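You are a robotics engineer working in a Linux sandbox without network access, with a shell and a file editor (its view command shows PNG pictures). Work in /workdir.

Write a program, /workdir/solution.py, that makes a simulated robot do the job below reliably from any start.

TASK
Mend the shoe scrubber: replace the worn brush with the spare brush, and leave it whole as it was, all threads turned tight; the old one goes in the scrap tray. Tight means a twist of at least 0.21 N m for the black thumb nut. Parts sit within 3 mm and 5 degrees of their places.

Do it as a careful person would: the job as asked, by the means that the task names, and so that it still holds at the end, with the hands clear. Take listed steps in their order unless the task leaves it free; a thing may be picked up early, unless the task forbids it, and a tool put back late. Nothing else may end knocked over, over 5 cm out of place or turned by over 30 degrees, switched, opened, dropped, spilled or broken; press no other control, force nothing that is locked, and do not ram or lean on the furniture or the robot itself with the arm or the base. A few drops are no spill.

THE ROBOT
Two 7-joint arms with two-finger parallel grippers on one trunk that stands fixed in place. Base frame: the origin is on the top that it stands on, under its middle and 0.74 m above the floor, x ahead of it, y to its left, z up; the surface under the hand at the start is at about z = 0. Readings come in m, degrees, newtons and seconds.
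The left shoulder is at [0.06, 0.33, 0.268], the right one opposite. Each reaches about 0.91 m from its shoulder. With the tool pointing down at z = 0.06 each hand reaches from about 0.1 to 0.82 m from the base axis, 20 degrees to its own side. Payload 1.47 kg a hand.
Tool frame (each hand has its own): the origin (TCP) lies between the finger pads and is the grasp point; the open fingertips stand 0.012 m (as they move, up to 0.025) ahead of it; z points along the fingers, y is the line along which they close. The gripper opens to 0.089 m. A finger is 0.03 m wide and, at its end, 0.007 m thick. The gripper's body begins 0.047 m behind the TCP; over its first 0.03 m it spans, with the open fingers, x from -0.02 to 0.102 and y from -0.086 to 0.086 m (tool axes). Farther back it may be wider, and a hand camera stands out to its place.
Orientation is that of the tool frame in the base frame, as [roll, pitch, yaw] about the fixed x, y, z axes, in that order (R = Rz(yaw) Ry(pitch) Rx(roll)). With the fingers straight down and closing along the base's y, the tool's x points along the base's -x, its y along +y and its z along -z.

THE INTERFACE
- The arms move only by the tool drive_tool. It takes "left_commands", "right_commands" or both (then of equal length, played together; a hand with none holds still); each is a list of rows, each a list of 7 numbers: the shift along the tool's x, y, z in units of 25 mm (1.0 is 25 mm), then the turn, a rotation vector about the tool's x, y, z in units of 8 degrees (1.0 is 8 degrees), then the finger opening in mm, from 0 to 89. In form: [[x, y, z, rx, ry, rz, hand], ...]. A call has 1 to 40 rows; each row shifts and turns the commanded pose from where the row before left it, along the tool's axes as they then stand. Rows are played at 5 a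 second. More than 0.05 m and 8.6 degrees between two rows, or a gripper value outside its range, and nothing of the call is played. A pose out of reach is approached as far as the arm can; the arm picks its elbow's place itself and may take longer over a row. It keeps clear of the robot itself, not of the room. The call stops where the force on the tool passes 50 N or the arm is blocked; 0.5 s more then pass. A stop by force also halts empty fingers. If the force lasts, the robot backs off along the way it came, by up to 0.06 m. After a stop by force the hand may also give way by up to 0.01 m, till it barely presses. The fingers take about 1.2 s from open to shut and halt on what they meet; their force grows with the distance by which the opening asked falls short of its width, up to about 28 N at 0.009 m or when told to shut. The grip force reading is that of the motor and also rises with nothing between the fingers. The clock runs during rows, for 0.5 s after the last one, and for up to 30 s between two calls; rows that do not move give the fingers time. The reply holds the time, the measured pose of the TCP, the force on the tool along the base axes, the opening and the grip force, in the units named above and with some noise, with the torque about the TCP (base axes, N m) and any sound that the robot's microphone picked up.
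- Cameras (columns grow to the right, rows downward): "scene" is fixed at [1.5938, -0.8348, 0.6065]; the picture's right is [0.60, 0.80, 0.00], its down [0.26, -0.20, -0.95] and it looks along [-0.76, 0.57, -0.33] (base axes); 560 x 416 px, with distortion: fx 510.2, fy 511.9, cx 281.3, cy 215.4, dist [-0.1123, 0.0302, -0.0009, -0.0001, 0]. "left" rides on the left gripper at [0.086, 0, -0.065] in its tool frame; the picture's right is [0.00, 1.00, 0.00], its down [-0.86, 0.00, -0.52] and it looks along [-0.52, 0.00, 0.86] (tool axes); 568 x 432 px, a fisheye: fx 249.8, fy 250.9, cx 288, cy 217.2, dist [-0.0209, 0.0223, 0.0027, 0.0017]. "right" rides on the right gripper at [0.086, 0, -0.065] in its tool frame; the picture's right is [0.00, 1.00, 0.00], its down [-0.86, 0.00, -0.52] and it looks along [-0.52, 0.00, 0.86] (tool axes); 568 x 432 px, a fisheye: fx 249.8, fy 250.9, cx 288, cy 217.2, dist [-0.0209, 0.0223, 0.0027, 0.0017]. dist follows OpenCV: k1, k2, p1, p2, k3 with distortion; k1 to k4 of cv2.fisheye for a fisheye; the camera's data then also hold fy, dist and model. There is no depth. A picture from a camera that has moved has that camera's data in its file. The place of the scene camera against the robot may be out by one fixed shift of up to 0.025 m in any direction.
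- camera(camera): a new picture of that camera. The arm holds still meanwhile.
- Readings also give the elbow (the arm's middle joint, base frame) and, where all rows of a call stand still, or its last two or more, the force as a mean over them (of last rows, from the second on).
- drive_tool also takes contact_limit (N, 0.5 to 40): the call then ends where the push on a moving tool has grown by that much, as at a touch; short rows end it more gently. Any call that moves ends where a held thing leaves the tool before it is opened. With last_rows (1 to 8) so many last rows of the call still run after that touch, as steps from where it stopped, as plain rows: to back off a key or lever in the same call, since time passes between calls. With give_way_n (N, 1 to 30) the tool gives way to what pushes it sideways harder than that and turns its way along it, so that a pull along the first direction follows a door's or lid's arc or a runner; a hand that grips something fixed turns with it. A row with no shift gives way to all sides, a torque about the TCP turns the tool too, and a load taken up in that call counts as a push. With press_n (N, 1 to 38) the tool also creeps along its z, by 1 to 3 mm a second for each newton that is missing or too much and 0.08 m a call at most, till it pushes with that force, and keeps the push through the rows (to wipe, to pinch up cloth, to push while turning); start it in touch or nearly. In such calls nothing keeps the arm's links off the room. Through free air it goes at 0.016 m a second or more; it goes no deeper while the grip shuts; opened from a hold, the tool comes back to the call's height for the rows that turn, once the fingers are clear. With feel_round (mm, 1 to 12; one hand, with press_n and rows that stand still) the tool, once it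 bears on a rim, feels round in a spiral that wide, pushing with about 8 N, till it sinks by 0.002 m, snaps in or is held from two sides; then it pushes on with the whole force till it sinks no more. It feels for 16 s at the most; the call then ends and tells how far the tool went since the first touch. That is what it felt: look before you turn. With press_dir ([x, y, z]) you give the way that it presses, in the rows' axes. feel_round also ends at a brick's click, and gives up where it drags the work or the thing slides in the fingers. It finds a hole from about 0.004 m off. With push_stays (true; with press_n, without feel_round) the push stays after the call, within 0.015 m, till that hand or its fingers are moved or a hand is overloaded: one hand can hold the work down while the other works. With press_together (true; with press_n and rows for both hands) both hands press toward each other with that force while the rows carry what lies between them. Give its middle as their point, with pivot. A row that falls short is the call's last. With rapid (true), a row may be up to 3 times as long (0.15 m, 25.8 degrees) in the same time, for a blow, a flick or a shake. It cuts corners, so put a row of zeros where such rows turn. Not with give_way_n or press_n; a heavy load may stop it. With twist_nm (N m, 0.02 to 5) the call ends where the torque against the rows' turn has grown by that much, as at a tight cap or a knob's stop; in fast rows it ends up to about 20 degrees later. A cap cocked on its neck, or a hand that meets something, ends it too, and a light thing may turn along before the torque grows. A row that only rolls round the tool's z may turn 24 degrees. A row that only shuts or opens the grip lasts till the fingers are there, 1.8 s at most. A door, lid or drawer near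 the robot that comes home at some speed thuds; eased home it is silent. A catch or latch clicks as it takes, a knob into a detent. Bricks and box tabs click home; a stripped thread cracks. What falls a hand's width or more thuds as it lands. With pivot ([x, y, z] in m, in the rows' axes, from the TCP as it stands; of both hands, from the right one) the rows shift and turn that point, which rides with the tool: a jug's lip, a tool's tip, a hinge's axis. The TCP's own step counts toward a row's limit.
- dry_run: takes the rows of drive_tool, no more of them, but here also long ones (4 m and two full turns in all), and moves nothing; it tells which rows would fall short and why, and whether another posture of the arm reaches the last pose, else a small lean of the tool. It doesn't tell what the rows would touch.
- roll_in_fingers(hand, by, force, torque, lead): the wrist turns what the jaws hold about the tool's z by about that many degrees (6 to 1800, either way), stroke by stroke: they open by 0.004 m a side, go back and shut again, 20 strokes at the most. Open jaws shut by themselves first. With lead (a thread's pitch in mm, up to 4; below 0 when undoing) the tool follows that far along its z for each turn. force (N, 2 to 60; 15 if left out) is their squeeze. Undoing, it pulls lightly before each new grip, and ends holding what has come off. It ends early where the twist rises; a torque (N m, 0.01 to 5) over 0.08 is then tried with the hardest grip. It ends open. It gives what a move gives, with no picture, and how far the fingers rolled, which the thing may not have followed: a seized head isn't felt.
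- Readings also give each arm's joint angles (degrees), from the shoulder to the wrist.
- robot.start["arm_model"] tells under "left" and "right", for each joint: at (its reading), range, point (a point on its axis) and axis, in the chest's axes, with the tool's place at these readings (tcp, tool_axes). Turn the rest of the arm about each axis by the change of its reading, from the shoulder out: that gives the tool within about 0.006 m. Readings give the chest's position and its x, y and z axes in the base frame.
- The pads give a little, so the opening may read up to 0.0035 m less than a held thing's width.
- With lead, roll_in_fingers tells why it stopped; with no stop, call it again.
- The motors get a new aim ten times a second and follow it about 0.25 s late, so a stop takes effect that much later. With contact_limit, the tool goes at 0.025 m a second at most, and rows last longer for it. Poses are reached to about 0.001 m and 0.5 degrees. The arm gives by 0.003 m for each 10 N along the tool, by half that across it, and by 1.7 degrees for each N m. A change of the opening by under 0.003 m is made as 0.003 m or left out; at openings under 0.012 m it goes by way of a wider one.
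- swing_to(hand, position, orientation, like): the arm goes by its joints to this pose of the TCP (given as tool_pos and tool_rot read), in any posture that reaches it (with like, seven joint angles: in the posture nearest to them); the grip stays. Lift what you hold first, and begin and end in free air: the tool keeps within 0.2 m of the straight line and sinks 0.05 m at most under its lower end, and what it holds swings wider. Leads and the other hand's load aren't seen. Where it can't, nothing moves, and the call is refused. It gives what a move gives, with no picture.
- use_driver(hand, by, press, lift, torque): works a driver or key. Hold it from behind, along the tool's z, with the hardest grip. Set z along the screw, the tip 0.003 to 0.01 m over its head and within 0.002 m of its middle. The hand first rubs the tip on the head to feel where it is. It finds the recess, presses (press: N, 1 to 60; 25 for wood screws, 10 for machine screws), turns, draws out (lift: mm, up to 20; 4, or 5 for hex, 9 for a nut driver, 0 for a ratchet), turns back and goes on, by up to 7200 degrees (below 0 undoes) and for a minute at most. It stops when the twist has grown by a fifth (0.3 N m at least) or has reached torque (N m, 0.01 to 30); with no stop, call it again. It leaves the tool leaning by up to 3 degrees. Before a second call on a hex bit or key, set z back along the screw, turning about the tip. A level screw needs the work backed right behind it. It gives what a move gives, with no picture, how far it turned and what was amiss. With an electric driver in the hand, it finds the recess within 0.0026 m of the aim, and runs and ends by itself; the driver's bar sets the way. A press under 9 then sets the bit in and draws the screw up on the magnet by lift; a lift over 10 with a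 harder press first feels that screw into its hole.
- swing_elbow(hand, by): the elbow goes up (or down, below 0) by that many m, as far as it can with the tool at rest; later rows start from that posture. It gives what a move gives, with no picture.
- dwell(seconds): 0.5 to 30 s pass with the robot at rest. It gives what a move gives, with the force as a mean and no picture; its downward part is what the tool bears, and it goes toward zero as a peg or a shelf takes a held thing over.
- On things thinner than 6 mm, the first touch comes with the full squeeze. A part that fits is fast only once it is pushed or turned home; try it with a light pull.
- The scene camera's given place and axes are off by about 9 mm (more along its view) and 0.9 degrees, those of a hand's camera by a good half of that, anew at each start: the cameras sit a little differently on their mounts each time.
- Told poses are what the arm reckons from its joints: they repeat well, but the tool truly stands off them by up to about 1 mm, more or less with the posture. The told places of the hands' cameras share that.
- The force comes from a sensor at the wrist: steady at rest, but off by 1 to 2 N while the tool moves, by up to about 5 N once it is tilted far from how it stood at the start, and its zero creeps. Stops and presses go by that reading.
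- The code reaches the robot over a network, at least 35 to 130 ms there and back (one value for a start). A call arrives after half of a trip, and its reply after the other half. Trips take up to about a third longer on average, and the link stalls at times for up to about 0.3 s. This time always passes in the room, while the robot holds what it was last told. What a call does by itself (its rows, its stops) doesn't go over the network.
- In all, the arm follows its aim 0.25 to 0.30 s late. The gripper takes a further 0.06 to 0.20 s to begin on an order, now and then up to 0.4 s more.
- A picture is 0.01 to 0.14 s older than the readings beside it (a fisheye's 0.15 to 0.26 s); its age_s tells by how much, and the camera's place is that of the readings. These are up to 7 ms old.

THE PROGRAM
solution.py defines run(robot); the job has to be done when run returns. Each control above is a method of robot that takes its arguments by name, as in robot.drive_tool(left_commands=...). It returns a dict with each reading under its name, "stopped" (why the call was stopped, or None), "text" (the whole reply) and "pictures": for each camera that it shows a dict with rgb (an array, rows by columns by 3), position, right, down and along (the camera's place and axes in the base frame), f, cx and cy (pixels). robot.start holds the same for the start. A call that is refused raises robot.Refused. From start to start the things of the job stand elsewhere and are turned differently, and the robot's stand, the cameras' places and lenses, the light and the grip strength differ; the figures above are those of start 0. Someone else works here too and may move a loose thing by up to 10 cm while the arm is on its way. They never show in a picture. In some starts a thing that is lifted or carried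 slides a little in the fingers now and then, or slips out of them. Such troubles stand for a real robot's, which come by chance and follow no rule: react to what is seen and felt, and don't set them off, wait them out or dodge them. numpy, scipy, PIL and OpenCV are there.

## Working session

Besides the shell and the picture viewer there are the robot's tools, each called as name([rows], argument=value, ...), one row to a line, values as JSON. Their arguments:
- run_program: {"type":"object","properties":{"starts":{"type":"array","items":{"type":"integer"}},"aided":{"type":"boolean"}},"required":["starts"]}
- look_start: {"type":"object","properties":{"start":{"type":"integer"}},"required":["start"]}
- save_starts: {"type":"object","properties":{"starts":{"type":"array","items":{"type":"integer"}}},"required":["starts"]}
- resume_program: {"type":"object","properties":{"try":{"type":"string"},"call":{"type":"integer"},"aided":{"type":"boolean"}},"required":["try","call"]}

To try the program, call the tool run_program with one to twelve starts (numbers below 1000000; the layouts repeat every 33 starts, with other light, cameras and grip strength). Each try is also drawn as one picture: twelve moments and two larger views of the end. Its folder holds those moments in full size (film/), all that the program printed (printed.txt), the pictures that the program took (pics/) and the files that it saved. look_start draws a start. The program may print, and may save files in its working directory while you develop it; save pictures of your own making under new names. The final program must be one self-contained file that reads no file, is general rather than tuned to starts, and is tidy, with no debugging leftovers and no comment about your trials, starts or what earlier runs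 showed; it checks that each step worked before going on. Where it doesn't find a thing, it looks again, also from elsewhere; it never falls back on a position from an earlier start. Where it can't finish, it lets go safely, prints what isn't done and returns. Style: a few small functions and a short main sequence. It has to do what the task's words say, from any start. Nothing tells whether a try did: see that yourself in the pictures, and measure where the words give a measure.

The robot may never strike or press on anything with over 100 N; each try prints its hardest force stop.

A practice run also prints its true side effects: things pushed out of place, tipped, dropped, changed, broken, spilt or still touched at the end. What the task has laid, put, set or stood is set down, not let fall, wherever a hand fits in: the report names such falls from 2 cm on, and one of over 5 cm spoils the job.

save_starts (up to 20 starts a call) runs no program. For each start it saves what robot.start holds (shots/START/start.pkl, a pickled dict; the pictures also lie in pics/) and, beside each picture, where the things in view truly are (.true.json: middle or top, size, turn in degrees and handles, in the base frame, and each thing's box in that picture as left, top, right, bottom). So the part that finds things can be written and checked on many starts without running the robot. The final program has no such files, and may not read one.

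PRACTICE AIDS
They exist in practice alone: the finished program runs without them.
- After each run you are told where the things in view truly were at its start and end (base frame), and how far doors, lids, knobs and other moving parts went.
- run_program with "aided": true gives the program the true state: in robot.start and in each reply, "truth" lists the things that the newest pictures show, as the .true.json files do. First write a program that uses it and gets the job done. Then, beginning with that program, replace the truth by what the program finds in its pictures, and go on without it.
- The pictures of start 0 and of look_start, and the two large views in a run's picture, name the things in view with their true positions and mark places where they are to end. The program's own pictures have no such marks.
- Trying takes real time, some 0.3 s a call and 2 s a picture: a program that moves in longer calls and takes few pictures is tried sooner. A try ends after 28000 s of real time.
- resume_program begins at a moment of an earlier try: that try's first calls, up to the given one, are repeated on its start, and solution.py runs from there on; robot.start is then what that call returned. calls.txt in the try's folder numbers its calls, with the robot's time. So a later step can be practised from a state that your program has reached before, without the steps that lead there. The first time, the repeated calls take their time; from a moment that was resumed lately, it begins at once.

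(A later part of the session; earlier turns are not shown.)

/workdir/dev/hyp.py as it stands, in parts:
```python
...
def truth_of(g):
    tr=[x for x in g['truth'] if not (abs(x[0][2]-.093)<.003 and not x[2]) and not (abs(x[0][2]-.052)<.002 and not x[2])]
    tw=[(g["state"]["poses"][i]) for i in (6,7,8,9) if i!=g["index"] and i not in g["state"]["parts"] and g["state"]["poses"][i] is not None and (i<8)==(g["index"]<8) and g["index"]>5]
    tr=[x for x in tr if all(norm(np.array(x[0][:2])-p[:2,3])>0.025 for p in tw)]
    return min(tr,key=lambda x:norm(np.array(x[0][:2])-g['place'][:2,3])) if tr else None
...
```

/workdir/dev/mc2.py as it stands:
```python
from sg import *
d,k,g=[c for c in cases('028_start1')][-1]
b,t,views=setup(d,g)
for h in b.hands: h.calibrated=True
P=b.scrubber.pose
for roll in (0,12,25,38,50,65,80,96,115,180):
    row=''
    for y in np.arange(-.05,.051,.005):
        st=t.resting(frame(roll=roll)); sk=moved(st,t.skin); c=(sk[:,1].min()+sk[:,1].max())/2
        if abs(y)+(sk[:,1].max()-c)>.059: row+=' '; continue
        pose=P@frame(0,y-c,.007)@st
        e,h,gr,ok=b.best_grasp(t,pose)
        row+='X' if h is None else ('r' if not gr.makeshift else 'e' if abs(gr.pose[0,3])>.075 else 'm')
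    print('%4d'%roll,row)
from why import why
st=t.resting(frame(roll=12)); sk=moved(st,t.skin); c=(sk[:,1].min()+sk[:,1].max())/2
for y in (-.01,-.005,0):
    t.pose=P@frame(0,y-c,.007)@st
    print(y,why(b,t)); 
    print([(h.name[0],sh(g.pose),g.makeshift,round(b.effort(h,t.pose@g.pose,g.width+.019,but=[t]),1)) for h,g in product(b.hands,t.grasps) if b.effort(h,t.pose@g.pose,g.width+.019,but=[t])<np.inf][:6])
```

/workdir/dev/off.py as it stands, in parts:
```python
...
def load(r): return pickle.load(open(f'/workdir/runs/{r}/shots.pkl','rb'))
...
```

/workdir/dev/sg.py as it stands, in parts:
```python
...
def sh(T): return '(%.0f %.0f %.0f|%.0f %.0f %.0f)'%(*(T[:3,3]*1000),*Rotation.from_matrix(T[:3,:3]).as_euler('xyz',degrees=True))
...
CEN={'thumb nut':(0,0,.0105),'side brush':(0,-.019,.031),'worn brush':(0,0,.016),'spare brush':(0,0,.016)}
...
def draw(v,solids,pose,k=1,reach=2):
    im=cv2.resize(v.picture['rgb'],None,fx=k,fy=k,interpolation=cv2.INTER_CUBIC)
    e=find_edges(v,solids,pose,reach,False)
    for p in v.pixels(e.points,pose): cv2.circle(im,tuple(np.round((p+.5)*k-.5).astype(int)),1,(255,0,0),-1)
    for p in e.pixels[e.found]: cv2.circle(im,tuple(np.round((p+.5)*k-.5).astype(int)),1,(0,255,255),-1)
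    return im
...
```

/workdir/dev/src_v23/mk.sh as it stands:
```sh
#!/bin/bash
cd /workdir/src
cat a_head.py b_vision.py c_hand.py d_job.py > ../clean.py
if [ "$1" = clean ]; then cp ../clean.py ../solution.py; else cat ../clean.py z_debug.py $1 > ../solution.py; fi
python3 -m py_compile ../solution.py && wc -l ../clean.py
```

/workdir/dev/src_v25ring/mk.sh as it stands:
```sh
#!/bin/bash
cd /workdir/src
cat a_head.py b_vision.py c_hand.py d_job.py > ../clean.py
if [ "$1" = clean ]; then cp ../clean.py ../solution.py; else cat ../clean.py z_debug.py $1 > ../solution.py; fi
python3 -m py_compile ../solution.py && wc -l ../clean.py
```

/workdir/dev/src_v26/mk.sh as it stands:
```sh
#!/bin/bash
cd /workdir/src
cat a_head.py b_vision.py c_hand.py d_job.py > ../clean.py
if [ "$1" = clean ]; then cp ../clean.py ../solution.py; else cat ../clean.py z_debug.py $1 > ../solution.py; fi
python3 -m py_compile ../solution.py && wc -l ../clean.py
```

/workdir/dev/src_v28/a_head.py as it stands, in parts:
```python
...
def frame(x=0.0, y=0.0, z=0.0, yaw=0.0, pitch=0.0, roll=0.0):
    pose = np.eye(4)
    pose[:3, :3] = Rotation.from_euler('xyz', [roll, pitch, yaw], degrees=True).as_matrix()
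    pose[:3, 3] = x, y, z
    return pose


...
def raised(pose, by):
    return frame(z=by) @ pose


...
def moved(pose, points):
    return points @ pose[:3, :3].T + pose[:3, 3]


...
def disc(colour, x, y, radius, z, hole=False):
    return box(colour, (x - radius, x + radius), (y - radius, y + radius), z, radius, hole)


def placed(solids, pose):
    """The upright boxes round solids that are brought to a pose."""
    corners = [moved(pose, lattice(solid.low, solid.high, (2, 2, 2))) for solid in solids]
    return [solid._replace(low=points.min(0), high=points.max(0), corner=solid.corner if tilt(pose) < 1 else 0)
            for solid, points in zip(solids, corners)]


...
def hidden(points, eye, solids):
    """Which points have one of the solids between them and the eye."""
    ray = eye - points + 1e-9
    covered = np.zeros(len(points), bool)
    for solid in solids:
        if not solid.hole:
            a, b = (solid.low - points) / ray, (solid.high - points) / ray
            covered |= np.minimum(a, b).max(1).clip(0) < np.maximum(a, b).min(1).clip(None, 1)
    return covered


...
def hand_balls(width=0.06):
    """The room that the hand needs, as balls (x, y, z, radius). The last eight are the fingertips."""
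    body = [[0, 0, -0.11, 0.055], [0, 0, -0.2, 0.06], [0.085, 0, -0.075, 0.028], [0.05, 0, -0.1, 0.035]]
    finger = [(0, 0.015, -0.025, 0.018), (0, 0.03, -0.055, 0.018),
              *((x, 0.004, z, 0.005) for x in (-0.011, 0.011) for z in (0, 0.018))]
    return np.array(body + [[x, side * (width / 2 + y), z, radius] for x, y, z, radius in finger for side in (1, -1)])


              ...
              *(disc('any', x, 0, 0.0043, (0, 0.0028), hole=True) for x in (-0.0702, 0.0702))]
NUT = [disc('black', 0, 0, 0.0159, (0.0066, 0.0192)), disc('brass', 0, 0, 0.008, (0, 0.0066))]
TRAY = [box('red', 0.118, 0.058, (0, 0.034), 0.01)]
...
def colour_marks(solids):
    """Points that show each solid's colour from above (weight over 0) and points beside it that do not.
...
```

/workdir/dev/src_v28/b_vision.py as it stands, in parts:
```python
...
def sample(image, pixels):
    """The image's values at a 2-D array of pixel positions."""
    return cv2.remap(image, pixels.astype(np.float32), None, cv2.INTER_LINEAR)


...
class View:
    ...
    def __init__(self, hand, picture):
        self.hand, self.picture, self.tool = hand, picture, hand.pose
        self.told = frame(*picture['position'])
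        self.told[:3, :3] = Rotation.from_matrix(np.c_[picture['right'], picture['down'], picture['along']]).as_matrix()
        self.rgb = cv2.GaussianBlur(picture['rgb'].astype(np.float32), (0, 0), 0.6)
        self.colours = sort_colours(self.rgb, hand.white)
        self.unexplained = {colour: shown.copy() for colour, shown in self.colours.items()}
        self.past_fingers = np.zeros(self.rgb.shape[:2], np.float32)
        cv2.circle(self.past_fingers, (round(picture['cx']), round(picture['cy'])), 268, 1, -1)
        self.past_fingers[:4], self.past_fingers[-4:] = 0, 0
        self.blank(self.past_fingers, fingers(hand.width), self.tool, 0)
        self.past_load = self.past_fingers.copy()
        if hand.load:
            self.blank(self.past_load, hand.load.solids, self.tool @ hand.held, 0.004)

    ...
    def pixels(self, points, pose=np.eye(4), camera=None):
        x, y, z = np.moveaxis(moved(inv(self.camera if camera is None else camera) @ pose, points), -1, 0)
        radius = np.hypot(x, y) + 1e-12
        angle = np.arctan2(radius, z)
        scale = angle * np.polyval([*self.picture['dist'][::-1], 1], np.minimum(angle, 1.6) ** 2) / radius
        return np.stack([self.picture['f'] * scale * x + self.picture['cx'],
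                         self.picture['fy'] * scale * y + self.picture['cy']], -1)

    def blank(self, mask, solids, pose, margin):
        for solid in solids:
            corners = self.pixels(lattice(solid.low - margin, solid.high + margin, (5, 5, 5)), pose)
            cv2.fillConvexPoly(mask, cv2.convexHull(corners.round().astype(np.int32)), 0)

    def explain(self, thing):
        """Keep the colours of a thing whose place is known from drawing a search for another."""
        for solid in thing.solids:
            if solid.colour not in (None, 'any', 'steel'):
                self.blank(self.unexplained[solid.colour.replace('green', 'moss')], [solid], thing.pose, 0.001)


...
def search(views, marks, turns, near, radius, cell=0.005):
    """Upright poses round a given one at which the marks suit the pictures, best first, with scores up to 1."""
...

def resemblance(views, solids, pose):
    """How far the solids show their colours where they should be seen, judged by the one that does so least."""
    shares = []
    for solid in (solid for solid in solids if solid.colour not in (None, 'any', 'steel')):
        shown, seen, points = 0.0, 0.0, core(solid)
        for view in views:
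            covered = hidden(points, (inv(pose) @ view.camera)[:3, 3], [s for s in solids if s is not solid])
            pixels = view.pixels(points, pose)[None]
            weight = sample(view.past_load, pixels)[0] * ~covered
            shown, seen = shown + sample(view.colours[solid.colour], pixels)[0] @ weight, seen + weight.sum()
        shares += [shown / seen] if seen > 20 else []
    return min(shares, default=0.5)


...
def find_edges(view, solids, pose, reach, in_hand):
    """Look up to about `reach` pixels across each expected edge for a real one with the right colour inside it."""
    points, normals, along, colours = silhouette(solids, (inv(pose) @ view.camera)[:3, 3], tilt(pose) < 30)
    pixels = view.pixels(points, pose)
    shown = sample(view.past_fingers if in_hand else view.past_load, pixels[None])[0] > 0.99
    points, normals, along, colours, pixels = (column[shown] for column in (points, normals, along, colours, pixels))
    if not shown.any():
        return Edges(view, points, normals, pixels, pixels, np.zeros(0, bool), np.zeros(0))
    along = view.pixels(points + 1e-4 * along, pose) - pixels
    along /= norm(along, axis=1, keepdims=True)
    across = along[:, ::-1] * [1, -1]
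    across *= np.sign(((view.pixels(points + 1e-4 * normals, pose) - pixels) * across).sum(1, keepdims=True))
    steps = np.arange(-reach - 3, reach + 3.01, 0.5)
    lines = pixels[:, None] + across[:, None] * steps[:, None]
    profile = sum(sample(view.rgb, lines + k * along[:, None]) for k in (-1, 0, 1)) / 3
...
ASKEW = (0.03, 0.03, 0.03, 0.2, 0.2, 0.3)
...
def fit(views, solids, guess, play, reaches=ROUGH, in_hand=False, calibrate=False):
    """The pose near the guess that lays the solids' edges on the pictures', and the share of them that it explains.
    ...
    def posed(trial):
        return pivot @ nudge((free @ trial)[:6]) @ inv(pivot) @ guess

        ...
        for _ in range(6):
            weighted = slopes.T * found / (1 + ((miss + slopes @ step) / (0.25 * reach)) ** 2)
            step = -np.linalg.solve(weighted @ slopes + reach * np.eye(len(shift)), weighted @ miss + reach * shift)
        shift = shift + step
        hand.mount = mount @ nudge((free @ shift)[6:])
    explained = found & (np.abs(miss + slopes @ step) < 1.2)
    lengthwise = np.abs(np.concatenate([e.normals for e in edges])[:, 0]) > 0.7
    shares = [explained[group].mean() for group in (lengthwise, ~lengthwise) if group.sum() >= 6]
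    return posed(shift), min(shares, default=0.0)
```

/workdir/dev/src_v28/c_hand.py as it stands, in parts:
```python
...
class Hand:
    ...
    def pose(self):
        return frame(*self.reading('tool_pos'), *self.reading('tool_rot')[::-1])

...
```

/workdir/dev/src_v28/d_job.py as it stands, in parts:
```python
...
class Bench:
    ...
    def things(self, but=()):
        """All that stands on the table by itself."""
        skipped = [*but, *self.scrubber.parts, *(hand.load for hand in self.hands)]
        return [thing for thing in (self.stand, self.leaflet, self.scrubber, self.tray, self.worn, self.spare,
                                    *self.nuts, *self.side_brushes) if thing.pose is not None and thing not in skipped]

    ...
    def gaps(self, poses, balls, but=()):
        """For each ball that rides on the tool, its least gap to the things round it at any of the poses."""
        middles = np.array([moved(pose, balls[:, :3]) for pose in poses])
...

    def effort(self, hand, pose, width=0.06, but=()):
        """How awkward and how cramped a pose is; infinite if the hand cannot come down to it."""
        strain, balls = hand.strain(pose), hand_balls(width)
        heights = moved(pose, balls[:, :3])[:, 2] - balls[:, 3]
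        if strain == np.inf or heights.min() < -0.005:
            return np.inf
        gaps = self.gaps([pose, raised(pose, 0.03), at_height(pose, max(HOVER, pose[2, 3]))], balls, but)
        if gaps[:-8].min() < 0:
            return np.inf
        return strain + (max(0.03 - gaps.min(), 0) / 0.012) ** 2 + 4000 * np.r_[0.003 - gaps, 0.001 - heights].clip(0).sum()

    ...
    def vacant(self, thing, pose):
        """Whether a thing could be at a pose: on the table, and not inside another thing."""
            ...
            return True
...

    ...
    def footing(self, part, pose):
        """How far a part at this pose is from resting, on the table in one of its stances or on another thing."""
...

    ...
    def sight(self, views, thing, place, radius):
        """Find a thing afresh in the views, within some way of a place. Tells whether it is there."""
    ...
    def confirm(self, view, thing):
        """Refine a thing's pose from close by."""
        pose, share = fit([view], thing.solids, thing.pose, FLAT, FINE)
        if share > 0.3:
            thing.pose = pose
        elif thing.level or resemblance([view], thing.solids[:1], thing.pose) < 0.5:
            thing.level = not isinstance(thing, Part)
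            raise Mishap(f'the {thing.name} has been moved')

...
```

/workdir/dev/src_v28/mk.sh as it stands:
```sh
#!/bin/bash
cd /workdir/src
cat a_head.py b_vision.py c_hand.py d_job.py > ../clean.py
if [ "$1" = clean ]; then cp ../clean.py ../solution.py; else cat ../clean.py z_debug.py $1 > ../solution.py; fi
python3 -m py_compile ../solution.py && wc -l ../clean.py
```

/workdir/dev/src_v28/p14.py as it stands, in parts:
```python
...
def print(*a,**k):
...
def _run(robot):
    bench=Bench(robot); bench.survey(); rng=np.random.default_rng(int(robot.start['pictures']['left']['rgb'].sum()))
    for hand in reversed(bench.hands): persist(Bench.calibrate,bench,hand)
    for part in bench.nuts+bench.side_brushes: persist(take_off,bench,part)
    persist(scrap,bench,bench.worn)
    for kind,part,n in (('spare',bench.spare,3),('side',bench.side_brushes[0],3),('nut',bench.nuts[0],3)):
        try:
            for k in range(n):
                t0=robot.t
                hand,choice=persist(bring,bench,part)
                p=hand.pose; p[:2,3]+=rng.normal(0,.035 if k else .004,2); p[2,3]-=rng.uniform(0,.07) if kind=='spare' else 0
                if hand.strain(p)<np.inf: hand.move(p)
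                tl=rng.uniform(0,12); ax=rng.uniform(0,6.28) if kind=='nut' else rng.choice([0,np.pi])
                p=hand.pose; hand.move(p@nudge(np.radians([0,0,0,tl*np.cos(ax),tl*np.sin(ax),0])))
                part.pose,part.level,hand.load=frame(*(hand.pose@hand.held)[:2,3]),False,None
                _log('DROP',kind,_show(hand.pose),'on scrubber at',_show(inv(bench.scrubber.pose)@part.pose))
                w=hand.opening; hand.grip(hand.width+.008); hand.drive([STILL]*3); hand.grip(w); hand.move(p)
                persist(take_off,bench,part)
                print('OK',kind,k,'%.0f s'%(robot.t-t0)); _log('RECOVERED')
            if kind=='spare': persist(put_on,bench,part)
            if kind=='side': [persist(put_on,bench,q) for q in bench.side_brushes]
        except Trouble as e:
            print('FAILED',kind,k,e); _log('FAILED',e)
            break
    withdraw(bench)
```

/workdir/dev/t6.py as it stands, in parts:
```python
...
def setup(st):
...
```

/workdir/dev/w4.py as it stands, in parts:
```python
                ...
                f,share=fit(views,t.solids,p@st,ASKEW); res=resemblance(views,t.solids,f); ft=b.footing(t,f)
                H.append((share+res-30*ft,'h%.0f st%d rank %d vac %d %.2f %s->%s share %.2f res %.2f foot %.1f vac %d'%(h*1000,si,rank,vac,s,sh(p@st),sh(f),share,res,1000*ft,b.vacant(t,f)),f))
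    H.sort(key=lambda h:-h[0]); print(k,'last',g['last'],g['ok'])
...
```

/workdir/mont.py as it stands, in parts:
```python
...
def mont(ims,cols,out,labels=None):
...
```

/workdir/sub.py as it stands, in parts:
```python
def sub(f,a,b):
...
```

```bash
cd /workdir/src; PYTHONPATH=.. python3 - <<'E'
from sub import *
sub('a_head.py',"disc('brass', 0, 0, 0.008, (0, 0.0066))","disc('brass', 0, 0, 0.0086, (0, 0.0066))")
sub('a_head.py','''    ray = eye - points + 1e-9
    covered = np.zeros(len(points), bool)
    for solid in solids:
        if not solid.hole:
            a, b = (solid.low - points) / ray, (solid.high - points) / ray
            covered |= np.minimum(a, b).max(1).clip(0) < np.maximum(a, b).min(1).clip(None, 1)
    return covered
''','''    bounds = np.reshape([[solid.low, solid.high] for solid in solids if not solid.hole], (-1, 2, 1, 3))
    crossings = (bounds - points) / (eye - points + 1e-9)
    return (crossings.min(1).max(2).clip(0) < crossings.max(1).min(2).clip(None, 1)).any(0)
''')
sub('b_vision.py','''        self.past_fingers = np.zeros(''','''        self.screens = []       # the poses and solids of things that may hide the one that is looked for
        self.past_fingers = np.zeros(''')
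sub('b_vision.py','''        """Keep the colours of a thing whose place is known from drawing a search for another."""
        for solid in thing.solids:
            if solid.colour not in (None, 'any', 'steel'):
                self.blank(self.unexplained[solid.colour.replace('green', 'moss')], [solid], thing.pose, 0.001)
''','''        """Keep a thing whose place is known from misleading a search for another."""
        solids = [solid for solid in thing.solids if solid.colour not in (None, 'any', 'steel')]
        for solid in solids:
            self.blank(self.unexplained[solid.colour.replace('green', 'moss')], [solid], thing.pose, 0.001)
        if thing.parts:
            self.screens.append((thing.pose, solids))

    def screened(self, points, pose):
        """Which points have a known thing in front of them."""
        return np.any([hidden(moved(inv(at) @ pose, points), (inv(at) @ self.camera)[:3, 3], solids)
                       for at, solids in self.screens], axis=0)
''')
sub('b_vision.py',"weight = sample(view.past_load, pixels)[0] * ~covered","weight = sample(view.past_load, pixels)[0] * ~(covered | view.screened(points, pose))")
sub('b_vision.py',"    shown = sample(view.past_fingers if in_hand else view.past_load, pixels[None])[0] > 0.99\n","    shown = sample(view.past_fingers if in_hand else view.past_load, pixels[None])[0] > 0.99\n    shown &= ~view.screened(points, pose)\n")
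sub('d_job.py',"        if gaps[:-8].min() < 0:\n","        if gaps[:4].min() < 0 or gaps[4:8].min() < -0.005:\n")
sub('a_head.py',"as balls (x, y, z, radius). The last eight are the fingertips.","as balls (x, y, z, radius): four for its body, four for the fingers, and their tips.")
E
cd ../dev; (time python3 sg6.py "*" nut > nut_new.txt) 2>&1 | grep real; cut -c1-150 nut_new.txt
```

```text
real	6m8.367s
017_start9 30 thumb nut r0.3 ([0.263, 0.142, 0.04], -38.0, 91) False err 240 -91
021_start11 21 thumb nut r0.2 ([0.411, -0.078, 0.015], 90.0, 90) (94 138 11|89 0 45) err 374 -1
021_start13 21 thumb nut r0.2 ([0.478, -0.009, 0.015], -150.0, 90) (474 -1 12|78 -3 31) err 2 -12
023_start15 15 thumb nut r0.2 ([0.239, 0.279, 0.011], -73.0, 0) (240 276 -0|18 -4 -143) err 2 18
023_start15 23 thumb nut r0.2 ([0.59, 0.464, 0.013], 155.0, 47) (589 462 -0|2 -3 -0) err 4 -44
023_start16 17 thumb nut r0.2 ([0.349, 0.202, 0.015], -23.0, 92) (347 195 13|78 -5 160) err 3 -14
024_start19 8 thumb nut r0.3 ([0.25, -0.024, 0.036], 157.0, 180) (64 49 16|91 0 133) err 196 -89
024_start19 10 thumb nut r0.3 ([0.25, -0.024, 0.036], 157.0, 180) (263 -31 15|-2 -5 0) err 17 -175
024_start20 5 thumb nut r0.3 ([0.584, 0.379, 0.015], -43.0, 90) False err 225 -90
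028_start20 55 thumb nut r0.2 ([0.14, -0.083, 0.036], -139.0, 180) False err 54 -180
028_start20 58 thumb nut r0.3 ([0.14, -0.083, 0.036], -139.0, 180) False err 260 -180
028_start9 56 thumb nut r0.2 ([0.303, 0.006, 0.02], -101.0, 32) False err 69 -32
028_start9 57 thumb nut r0.3 ([0.303, 0.006, 0.02], -101.0, 32) False err 69 -32
028_start9 59 thumb nut r0.3 ([0.303, 0.006, 0.02], -101.0, 32) False err 233 -32
done 113 [ 2. 16. 20.]
```

```bash
cd /workdir/dev; python3 w4.py 028_start20 150 152 0.14 -0.083 2>&1 | tail -12 | cut -c1-170; cat > w7.py <<'E'
from hyp import *
ims=[]
for run,k in (('021_start11',21),('024_start19',8)):
    d='/workdir/runs/'+run; g=pickle.load(open(d+'/sights.pkl','rb'))[k]
    b,t,views=setup(d,g); t.pose=frame(*g['place'][:2,3]); b.sight(views,t,g['place'],g['radius'])
    print(sh(t.pose),fit(views,t.solids,t.pose,ASKEW,(2,))[1],resemblance(views,t.solids,t.pose),[len(find_edges(v,t.solids,t.pose,2,False).found) for v in views])
    for v in views:
        c=v.pixels(t.pose[None,:3,3])[0]
        ims.append(cv2.getRectSubPix(draw(v,t.solids,t.pose,3),(240,240),tuple(map(float,3*c))))
mont(ims,6,'/workdir/v/a.png')
E
python3 w7.py
```

```text
55 last 153 False
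    h18 st3 rank 0 vac 0 0.66 (141 -83 37|180 0 0)->(139 -84 44|-179 1 -5) share 0.68 res 0.52 foot 0.4 vac 1
    h33 st3 rank 3 vac 1 0.53 (141 -83 52|180 0 0)->(139 -84 44|-180 1 -5) share 0.68 res 0.52 foot 0.4 vac 1
(94 138 11|89 0 45) 0.9090909090909091 0.5 [0, 14, 0]
(64 49 16|91 0 133) 1.0 0.5 [0, 0, 10]
```

View /workdir/v/a.png

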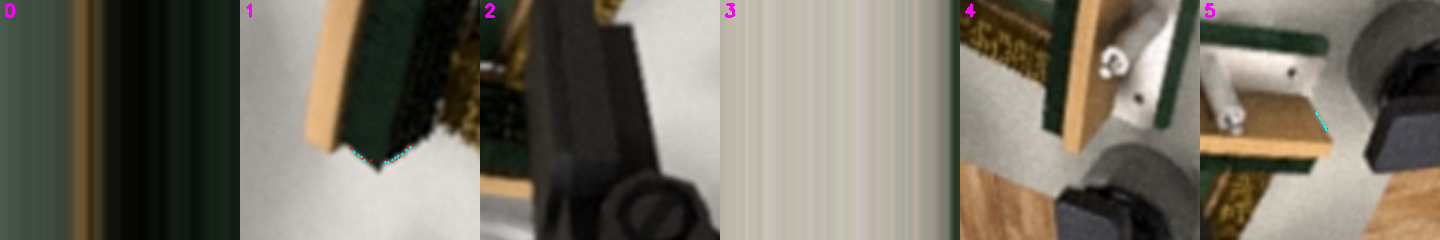

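```bash
cd /workdir/src; PYTHONPATH=.. python3 - <<'E'
from sub import *
sub('b_vision.py','''def resemblance(views, solids, pose):''','''def resemblance(views, solids, pose, unseen=0.0):''')
sub('b_vision.py','''        shares += [shown / seen] if seen > 20 else []
    return min(shares, default=0.5)''','''        shares += [shown / seen] if seen > 10 * (len(views) + 1) else []
    return min(shares, default=unseen)''')
sub('d_job.py',"resemblance([view], thing.solids[:1], thing.pose) < 0.5","resemblance([view], thing.solids[:1], thing.pose, unseen=1) < 0.5")
E
cd ../dev; (time python3 sg6.py "*" > all_new.txt) 2>&1 | grep real; cut -c1-150 all_new.txt
```

```text
Still running in the background as job /tmp/bash_jobs.1000/ae0496b482a2 (pid 11732).
```

```bash
cd /workdir/dev; cut -c1-140 all_new.txt | sed -e 's/_start/_/' -e 's/ brush//' -e 's/thumb //'
```

```text
016_2 11 side r0.3 ([0.668, 0.349, 0.032], -81.0, 97) False err 202 -97
016_2 13 side r0.3 ([0.668, 0.349, 0.032], -81.0, 97) False err 303 -97
016_3 10 worn r0.3 ([0.102, -0.09, 0.016], -109.0, 0) (101 -88 1|20 -0 70) err 4 20
017_10 29 side r0.3 ([0.281, 0.369, 0.031], -57.0, 171) False err 166 -171
017_10 30 side r0.3 ([0.281, 0.369, 0.031], -57.0, 171) False err 84 -171
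017_9 30 nut r0.3 ([0.263, 0.142, 0.04], -38.0, 91) False err 240 -91
021_11 21 nut r0.2 ([0.411, -0.078, 0.015], 90.0, 90) False err 133 -90
021_11 56 side r0.2 ([0.288, -0.107, 0.031], 92.0, 171) False err 162 -171
021_12 28 side r0.2 ([0.225, 0.082, 0.089], -84.0, 80) False err 76 -80
021_12 30 side r0.2 ([0.225, 0.082, 0.089], -84.0, 80) False err 71 -80
021_13 21 nut r0.2 ([0.478, -0.009, 0.015], -150.0, 90) (474 -1 12|78 -3 31) err 2 -12
023_13 47 side r0.3 ([0.402, -0.041, 0.032], -69.0, 64) (413 -69 49|85 -2 -160) err 3 21
023_14 23 side r0.2 ([0.449, -0.04, 0.031], -8.0, 95) (483 -48 24|-108 0 81) err 3 13
023_14 25 side r0.1 ([0.449, -0.04, 0.031], -8.0, 95) False err 44 -95
023_14 30 side r0.1 ([0.449, -0.04, 0.031], -8.0, 95) False err 43 -95
023_15 15 nut r0.2 ([0.239, 0.279, 0.011], -73.0, 0) (240 276 -0|18 -4 -143) err 2 18
023_15 23 nut r0.2 ([0.59, 0.464, 0.013], 155.0, 47) (589 462 -0|2 -3 -0) err 4 -44
023_16 17 nut r0.2 ([0.349, 0.202, 0.015], -23.0, 92) (347 195 13|78 -5 160) err 3 -14
024_17 5 side r0.2 ([0.265, 0.06, 0.07], 60.0, 56) False err 51 -56
024_17 12 worn r0.2 ([0.261, 0.476, 0.018], 3.0, 96) False err 6 -96
024_17 32 side r0.1 ([0.528, -0.254, 0.031], 19.0, 171) False err 19 -171
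024_19 8 nut r0.3 ([0.25, -0.024, 0.036], 157.0, 180) False err 226 -180
024_19 10 nut r0.3 ([0.25, -0.024, 0.036], 157.0, 180) (263 -31 15|-2 -5 0) err 17 -175
024_20 4 nut r0.3 ([0.584, 0.379, 0.015], -43.0, 90) (581 382 0|87 -0 133) err 18 -3
024_20 5 nut r0.3 ([0.584, 0.379, 0.015], -43.0, 90) False err 225 -90
028_20 37 side r0.2 ([0.222, -0.043, 0.065], -110.0, 62) False err 66 -62
028_20 38 side r0.3 ([0.222, -0.043, 0.065], -110.0, 62) False err 66 -62
028_20 41 side r0.1 ([0.222, -0.043, 0.065], -110.0, 62) False err 61 -62
028_20 58 nut r0.3 ([0.14, -0.083, 0.036], -139.0, 180) False err 260 -180
028_27 49 side r0.2 ([0.338, -0.204, 0.031], -175.0, 171) False err 65 -171
028_9 56 nut r0.2 ([0.303, 0.006, 0.02], -101.0, 32) False err 69 -32
028_9 57 nut r0.3 ([0.303, 0.006, 0.02], -101.0, 32) False err 69 -32
028_9 59 nut r0.3 ([0.303, 0.006, 0.02], -101.0, 32) False err 233 -32
done 311 [ 5. 25. 38.]
```

```bash
cd /workdir/dev; cat > w8.py <<'E'
"""python3 w8.py RUN:k ... best hypotheses near the truth, with a picture"""
from hyp import *
ims=[]
for arg in sys.argv[1:]:
    run,k=arg.split(':'); d='/workdir/runs/'+run.replace('_','_start'); g=pickle.load(open(d+'/sights.pkl','rb'))[int(k)]
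    b,t,views=setup(d,g); near=frame(*g['place'][:2,3]); H=[]; [v.explain(o) for v in views for o in b.things([t])]
    x,y,z=truth_of(g)[0]
    for h in np.arange(0.003,max(z-.02,.004),0.015):
      for si,st in enumerate(t.stances):
        st=raised(st,h); raw=search(views,colour_marks(placed(t.solids,st)),t.turns,near,g['radius']); rank=0
        for s,p in raw[:12]:
            vac=b.vacant(t,p@st); rank+=vac
            if norm(moved(p@st,np.array(CEN[t.name]))[:2]-[x,y])<.035:
                f,share=fit(views,t.solids,p@st,ASKEW); res=resemblance(views,t.solids,f); ft=b.footing(t,f)
                H.append((share+res-30*ft,'h%.0f st%d rank %d vac %d %.2f %s->%s share %.2f res %.2f foot %.1f vac %d'%(h*1000,si,rank,vac,s,sh(p@st),sh(f),share,res,1000*ft,b.vacant(t,f)),f))
    H.sort(key=lambda h:-h[0]); print(arg,truth_of(g))
    for h in H[:2]: print('   ',h[1])
    for v in views:
        c=v.pixels(np.array([[x,y,z]]))[0]; ims.append(cv2.getRectSubPix(draw(v,t.solids,H[0][2]) if H else v.picture['rgb'],(230,230),tuple(map(float,c.clip(0,[567,431])))))
mont(ims,6,'/workdir/v/a.png')
E
python3 w8.py 017_10:29 021_11:56 024_17:32 028_27:49 023_14:25 024_17:12
```

```text
017_10:29 ([0.281, 0.369, 0.031], -57.0, 171)
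    h3 st4 rank 1 vac 1 0.19 (286 353 65|173 0 32)->(288 357 62|168 0 33) share 0.77 res 0.00 foot 2.3 vac 1
    h3 st4 rank 2 vac 1 0.19 (276 378 65|173 0 -148)->(274 379 56|-168 0 -147) share 0.42 res 0.00 foot 3.7 vac 1
021_11:56 ([0.288, -0.107, 0.031], 92.0, 171)
    h3 st2 rank 3 vac 1 0.19 (284 -123 55|90 0 -176)->(289 -126 43|61 2 -177) share 0.26 res 0.13 foot 0.0 vac 1
    h3 st2 rank 2 vac 1 0.23 (279 -73 55|90 0 4)->(285 -74 49|98 -0 2) share 0.13 res 0.00 foot 6.0 vac 1
024_17:32 ([0.528, -0.254, 0.031], 19.0, 171)
    h3 st4 rank 1 vac 1 0.34 (543 -247 65|173 0 108)->(541 -248 62|169 -0 109) share 0.90 res 0.00 foot 1.6 vac 1
    h3 st4 rank 2 vac 1 0.28 (533 -222 65|173 0 108)->(532 -221 62|170 -1 109) share 0.13 res 0.00 foot 1.7 vac 1
028_27:49 ([0.338, -0.204, 0.031], -175.0, 171)
    h3 st4 rank 1 vac 1 0.36 (322 -201 65|173 0 -84)->(324 -206 62|171 0 -85) share 0.92 res 0.00 foot 0.0 vac 1
    h3 st4 rank 5 vac 1 0.22 (352 -201 65|173 0 96)->(351 -204 58|-171 -0 95) share 0.49 res 0.01 foot 3.2 vac 1
023_14:25 ([0.449, -0.04, 0.031], -8.0, 95)
    h3 st3 rank 1 vac 1 0.72 (477 -43 17|-95 0 80)->(479 -45 13|-92 -0 81) share 0.55 res 0.98 foot 1.2 vac 1
    h3 st0 rank 2 vac 1 0.52 (482 -28 3|0 0 -96)->(478 -43 -1|-12 1 -98) share 0.33 res 0.86 foot 4.0 vac 1
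024_17:12 ([0.261, 0.476, 0.018], 3.0, 96)
    h3 st1 rank 1 vac 1 0.68 (260 490 22|96 0 2)->(259 491 21|98 -0 3) share 0.55 res 0.84 foot 1.6 vac 1
    h3 st3 rank 1 vac 1 0.30 (250 475 29|180 0 2)->(260 476 25|-177 -0 3) share 0.29 res 0.75 foot 1.0 vac 1
```

View /workdir/v/a.png

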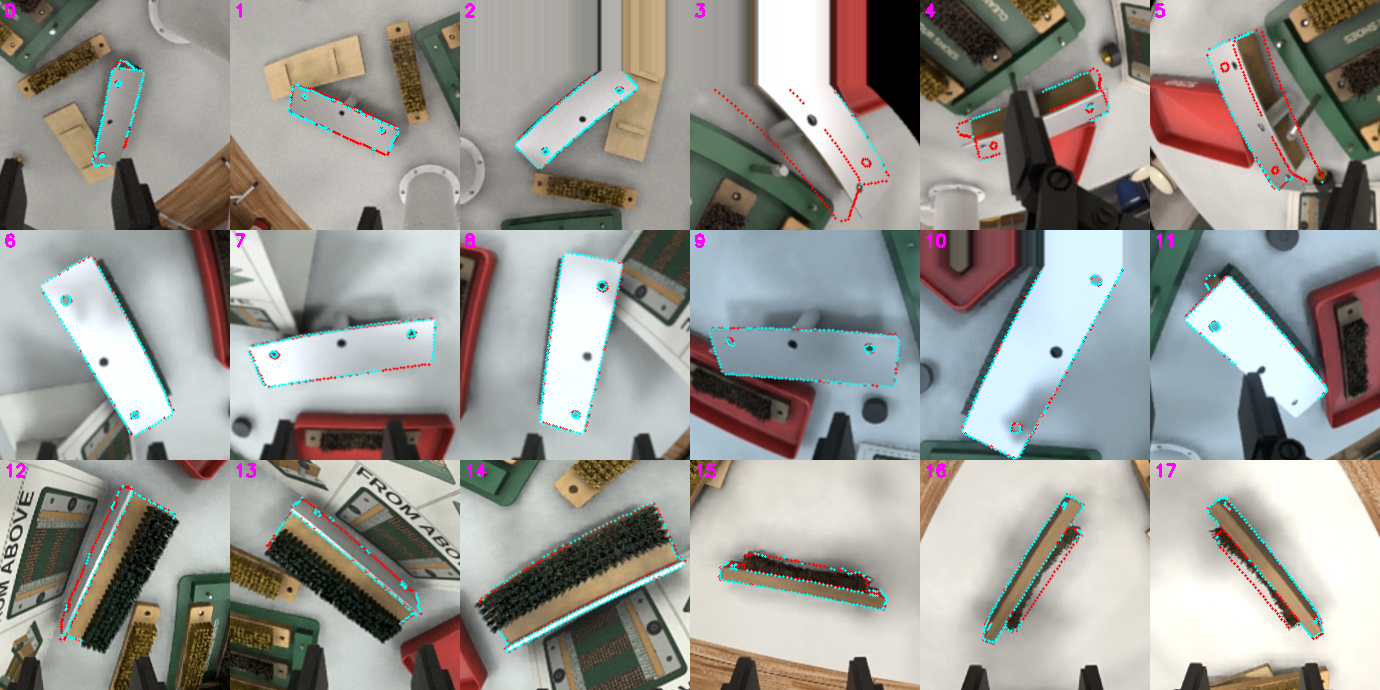

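```bash
cd /workdir/src; PYTHONPATH=.. python3 - <<'E'
from sub import *
sub('b_vision.py','''def resemblance(views, solids, pose, unseen=0.0):''','''def resemblance(views, solids, pose):''')
sub('b_vision.py','''    return min(shares, default=unseen)''','''    return min(shares, default=0.5)''')
sub('d_job.py',"resemblance([view], thing.solids[:1], thing.pose, unseen=1) < 0.5","resemblance([view], thing.solids[:1], thing.pose) < 0.5")
sub('b_vision.py',"    return posed(shift), min(shares, default=0.0)","    return posed(shift), min(shares, default=0.0) * min(explained.sum() / (10 * len(views)), 1)")
E
cd ../dev; cat > sg7.py <<'E'
"""replay only the listed cases"""
from sg6 import *
if __name__=='__main__':
    L=[]
    for line in open(sys.argv[1]):
        w=line.split()
        if w[0]=='done': continue
        d='/workdir/runs/'+w[0]; L.append((d,int(w[1]),pickle.load(open(d+'/sights.pkl','rb'))[int(w[1])]))
    with mp.Pool(2) as P:
        for r,t in P.imap(work2,L):
            if r: print(r,flush=True)
E
python3 sg7.py all_new.txt | cut -c1-140 | sed -e 's/_start/_/' -e 's/ brush//' -e 's/thumb //'
```

```text
016_2 11 side r0.3 ([0.668, 0.349, 0.032], -81.0, 97) False err 202 -97
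016_2 13 side r0.3 ([0.668, 0.349, 0.032], -81.0, 97) False err 303 -97
016_3 10 worn r0.3 ([0.102, -0.09, 0.016], -109.0, 0) (101 -88 1|20 -0 70) err 4 20
017_10 29 side r0.3 ([0.281, 0.369, 0.031], -57.0, 171) False err 166 -171
017_9 30 nut r0.3 ([0.263, 0.142, 0.04], -38.0, 91) False err 240 -91
021_11 21 nut r0.2 ([0.411, -0.078, 0.015], 90.0, 90) False err 133 -90
021_11 56 side r0.2 ([0.288, -0.107, 0.031], 92.0, 171) False err 162 -171
021_12 28 side r0.2 ([0.225, 0.082, 0.089], -84.0, 80) False err 76 -80
021_12 30 side r0.2 ([0.225, 0.082, 0.089], -84.0, 80) False err 71 -80
021_13 21 nut r0.2 ([0.478, -0.009, 0.015], -150.0, 90) (474 -1 12|78 -3 31) err 2 -12
023_13 47 side r0.3 ([0.402, -0.041, 0.032], -69.0, 64) (413 -69 49|85 -2 -160) err 3 21
023_14 23 side r0.2 ([0.449, -0.04, 0.031], -8.0, 95) (483 -48 24|-108 0 81) err 3 13
023_14 25 side r0.1 ([0.449, -0.04, 0.031], -8.0, 95) False err 44 -95
023_14 30 side r0.1 ([0.449, -0.04, 0.031], -8.0, 95) False err 43 -95
023_15 15 nut r0.2 ([0.239, 0.279, 0.011], -73.0, 0) (240 276 -0|18 -4 -143) err 2 18
023_15 23 nut r0.2 ([0.59, 0.464, 0.013], 155.0, 47) (589 462 -0|2 -3 -0) err 4 -44
023_16 17 nut r0.2 ([0.349, 0.202, 0.015], -23.0, 92) (347 195 13|78 -5 160) err 3 -14
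024_17 5 side r0.2 ([0.265, 0.06, 0.07], 60.0, 56) False err 51 -56
024_17 12 worn r0.2 ([0.261, 0.476, 0.018], 3.0, 96) False err 6 -96
024_19 8 nut r0.3 ([0.25, -0.024, 0.036], 157.0, 180) False err 226 -180
024_19 10 nut r0.3 ([0.25, -0.024, 0.036], 157.0, 180) (263 -31 15|-2 -5 0) err 17 -175
024_20 4 nut r0.3 ([0.584, 0.379, 0.015], -43.0, 90) (581 382 0|87 -0 133) err 18 -3
024_20 5 nut r0.3 ([0.584, 0.379, 0.015], -43.0, 90) False err 225 -90
028_20 37 side r0.2 ([0.222, -0.043, 0.065], -110.0, 62) False err 66 -62
028_20 38 side r0.3 ([0.222, -0.043, 0.065], -110.0, 62) False err 66 -62
028_20 41 side r0.1 ([0.222, -0.043, 0.065], -110.0, 62) False err 61 -62
028_20 58 nut r0.3 ([0.14, -0.083, 0.036], -139.0, 180) False err 260 -180
028_9 56 nut r0.2 ([0.303, 0.006, 0.02], -101.0, 32) False err 69 -32
028_9 57 nut r0.3 ([0.303, 0.006, 0.02], -101.0, 32) False err 69 -32
028_9 59 nut r0.3 ([0.303, 0.006, 0.02], -101.0, 32) False err 233 -32
```

```bash
cd /workdir/src; ./mk.sh p14.py; cd ../dev; (time python3 t6.py "range(33)") 2>&1 | grep -E "NONE|NOPARK|real|Error" | head; python3 mc2.py | head -10
```

```text
1326 ../clean.py
real	1m56.249s
   0   rrrrrrrrrrrrrrrrr  
  12    mmmrrrrrrrrrrrr   
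  25    mmmmmmmmmmmmmmm   
  38    mmmmmmmmmmmmmmm   
  50    mmmmmmmmmmmmmmm   
  65    mmmmmmmmmmmmmmm   
  80   mmmmmmmmmmmmmeeee  
  96   emmmmmmmmmmmmeeee  
 115    emmmmmmmmmmmmmm   
 180   mmmmmmmmmmmmmmmmm  
```

```bash
cd /workdir/src; sed -e "s/(('spare',bench.spare,3),('side',bench.side_brushes\[0\],3),('nut',bench.nuts\[0\],3))/(('spare',bench.spare,6),)/" -e "s/.035 if k else .004/.025 if k%2 else .005/" p14.py > p15.py; grep -c "spare,6" p15.py; ./mk.sh p15.py
```

```text
1
1326 ../clean.py
```

run_program(starts=[1,12,5,16], aided=true)

```text
start 1: the program ran to its end; ended at 1082 s after 561 calls; force stops 0; side effects: ss new was dropped, not set down; picture: runs/029_start1/film.png
truly, at the start (base frame, m): shoe scrubber base middle [0.313, 0.134, 0.048], turned -93.0 degrees; spare brush middle [0.363, 0.414, 0.028], turned 81.0 degrees; yellow sole brush middle [0.239, 0.138, 0.023], turned -93.0 degrees; yellow sole brush middle [0.387, 0.13, 0.023], turned -93.0 degrees; green side brush middle [0.318, 0.223, 0.052], turned 87.0 degrees; green side brush middle [0.308, 0.045, 0.052], turned -93.0 degrees; black thumb nut middle [0.319, 0.242, 0.093], turned -93.0 degrees; black thumb nut middle [0.307, 0.026, 0.093], turned -93.0 degrees; worn brush middle [0.313, 0.134, 0.023], turned -93.0 degrees; scrap top [0.398, -0.16, 0.004], turned -121.0 degrees; shoe scrubber leaflet middle [0.59, 0.214, 0.133], turned -98.0 degrees; scrap tray middle [0.398, -0.16, 0.018], turned -121.0 degrees; brush rest middle [0.381, 0.495, 0.008], turned -84.0 degrees
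truly, at the end (base frame, m): shoe scrubber base middle [0.313, 0.134, 0.048], turned -93.0 degrees; spare brush middle [0.339, 0.151, 0.03], turned -98.0 degrees; yellow sole brush middle [0.238, 0.138, 0.023], turned -93.0 degrees; yellow sole brush middle [0.387, 0.13, 0.023], turned -93.0 degrees; green side brush middle [0.238, 0.505, 0.031], turned 165.0 degrees; green side brush middle [0.554, 0.538, 0.031], turned -105.0 degrees; black thumb nut middle [0.439, 0.33, 0.011], turned -23.0 degrees; black thumb nut middle [0.279, -0.059, 0.011], turned -9.0 degrees; worn brush middle [0.398, -0.161, 0.02], turned -121.0 degrees; scrap top [0.398, -0.16, 0.004], turned -121.0 degrees
OK spare 0 101 s
OK spare 1 155 s
OK spare 2 101 s
FAILED spare 3 the fingers did not get round the spare brush

start 12: the program ran to its end; ended at 1036 s after 507 calls; force stops 0; side effects: ss new was dropped, not set down; picture: runs/029_start12/film.png
truly, at the start (base frame, m): shoe scrubber base middle [0.199, 0.098, 0.048], turned -87.0 degrees; spare brush middle [0.371, 0.507, 0.027], turned 95.0 degrees; yellow sole brush middle [0.125, 0.094, 0.023], turned -87.0 degrees; yellow sole brush middle [0.273, 0.101, 0.023], turned -87.0 degrees; green side brush middle [0.195, 0.186, 0.052], turned 93.0 degrees; green side brush middle [0.203, 0.009, 0.052], turned -87.0 degrees; black thumb nut middle [0.194, 0.205, 0.093], turned -87.0 degrees; black thumb nut middle [0.204, -0.01, 0.093], turned -87.0 degrees; worn brush middle [0.199, 0.098, 0.023], turned -87.0 degrees; scrap top [0.369, -0.199, 0.004], turned -100.0 degrees; brush rest middle [0.393, 0.417, 0.008], turned -83.0 degrees; shoe scrubber leaflet middle [0.591, 0.151, 0.133],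 turned -87.0 degrees; scrap tray middle [0.369, -0.199, 0.018], turned -100.0 degrees
truly, at the end (base frame, m): shoe scrubber base middle [0.199, 0.098, 0.048], turned -87.0 degrees; spare brush middle [0.219, 0.111, 0.03], turned -87.0 degrees; yellow sole brush middle [0.124, 0.094, 0.023], turned -87.0 degrees; yellow sole brush middle [0.273, 0.101, 0.023], turned -87.0 degrees; green side brush middle [0.51, 0.531, 0.031], turned -180.0 degrees; green side brush middle [0.262, 0.432, 0.031], turned 0.0 degrees; black thumb nut middle [0.371, 0.18, 0.011], turned -8.0 degrees; black thumb nut middle [0.381, 0.009, 0.011], turned -25.0 degrees; worn brush middle [0.388, -0.184, 0.02], turned -99.0 degrees; scrap top [0.369, -0.199, 0.004], turned -100.0 degrees
OK spare 0 153 s
OK spare 1 83 s
OK spare 2 74 s
FAILED spare 3 the fingers did not get round the spare brush

start 5: the program ran to its end; ended at 881 s after 438 calls; force stops 0; side effects: none; picture: runs/029_start5/film.png
truly, at the start (base frame, m): shoe scrubber base middle [0.232, 0.01, 0.048], turned -63.0 degrees; spare brush middle [0.403, 0.412, 0.029], turned 36.0 degrees; yellow sole brush middle [0.166, -0.023, 0.023], turned -63.0 degrees; yellow sole brush middle [0.298, 0.044, 0.023], turned -63.0 degrees; green side brush middle [0.192, 0.09, 0.052], turned 117.0 degrees; green side brush middle [0.272, -0.069, 0.052], turned -63.0 degrees; black thumb nut middle [0.183, 0.107, 0.093], turned -63.0 degrees; black thumb nut middle [0.281, -0.086, 0.094], turned -63.0 degrees; worn brush middle [0.232, 0.01, 0.023], turned -63.0 degrees; scrap top [0.442, -0.343, 0.004], turned -83.0 degrees; shoe scrubber leaflet middle [0.623, 0.036, 0.133], turned -93.0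 degrees; scrap tray middle [0.442, -0.343, 0.018], turned -83.0 degrees; brush rest middle [0.381, 0.338, 0.008], turned -86.0 degrees
truly, at the end (base frame, m): shoe scrubber base middle [0.232, 0.01, 0.048], turned -63.0 degrees; spare brush middle [0.206, -0.001, 0.023], turned -68.0 degrees; yellow sole brush middle [0.165, -0.023, 0.023], turned -63.0 degrees; yellow sole brush middle [0.298, 0.044, 0.023], turned -63.0 degrees; green side brush middle [0.564, 0.407, 0.031], turned 135.0 degrees; green side brush middle [0.609, -0.294, 0.031], turned -165.0 degrees; black thumb nut middle [0.37, 0.141, 0.011], turned 83.0 degrees; black thumb nut middle [0.381, -0.149, 0.011], turned 20.0 degrees; worn brush middle [0.444, -0.343, 0.02], turned 97.0 degrees; scrap top [0.442, -0.343, 0.004], turned -83.0 degrees
OK spare 0 150 s
FAILED spare 1 the fingers did not get round the spare brush

start 16: the program ran to its end; ended at 1197 s after 626 calls; force stops 0; side effects: none; picture: runs/029_start16/film.png
truly, at the start (base frame, m): shoe scrubber base middle [0.224, 0.097, 0.048], turned -107.0 degrees; spare brush middle [0.374, 0.502, 0.025], turned -83.0 degrees; yellow sole brush middle [0.153, 0.119, 0.023], turned -107.0 degrees; yellow sole brush middle [0.294, 0.075, 0.023], turned -107.0 degrees; green side brush middle [0.25, 0.182, 0.052], turned 73.0 degrees; green side brush middle [0.197, 0.012, 0.052], turned -107.0 degrees; black thumb nut middle [0.256, 0.2, 0.093], turned -107.0 degrees; black thumb nut middle [0.191, -0.006, 0.094], turned -107.0 degrees; worn brush middle [0.224, 0.097, 0.023], turned -107.0 degrees; scrap top [0.412, -0.219, 0.004], turned -95.0 degrees; brush rest middle [0.307, 0.444, 0.008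], turned -112.0 degrees; shoe scrubber leaflet middle [0.57, 0.144, 0.133], turned -86.0 degrees; scrap tray middle [0.412, -0.219, 0.018], turned -95.0 degrees
truly, at the end (base frame, m): shoe scrubber base middle [0.224, 0.097, 0.048], turned -107.0 degrees; spare brush middle [0.249, 0.087, 0.023], turned 70.0 degrees; yellow sole brush middle [0.153, 0.119, 0.023], turned -107.0 degrees; yellow sole brush middle [0.295, 0.074, 0.023], turned -107.0 degrees; black thumb nut middle [0.389, -0.018, 0.011], turned -25.0 degrees; worn brush middle [0.427, -0.223, 0.02], turned -96.0 degrees; scrap top [0.412, -0.219, 0.004], turned -95.0 degrees
OK spare 0 113 s
OK spare 1 196 s
OK spare 2 161 s
FAILED spare 3 the fingers did not get round the spare brush
```

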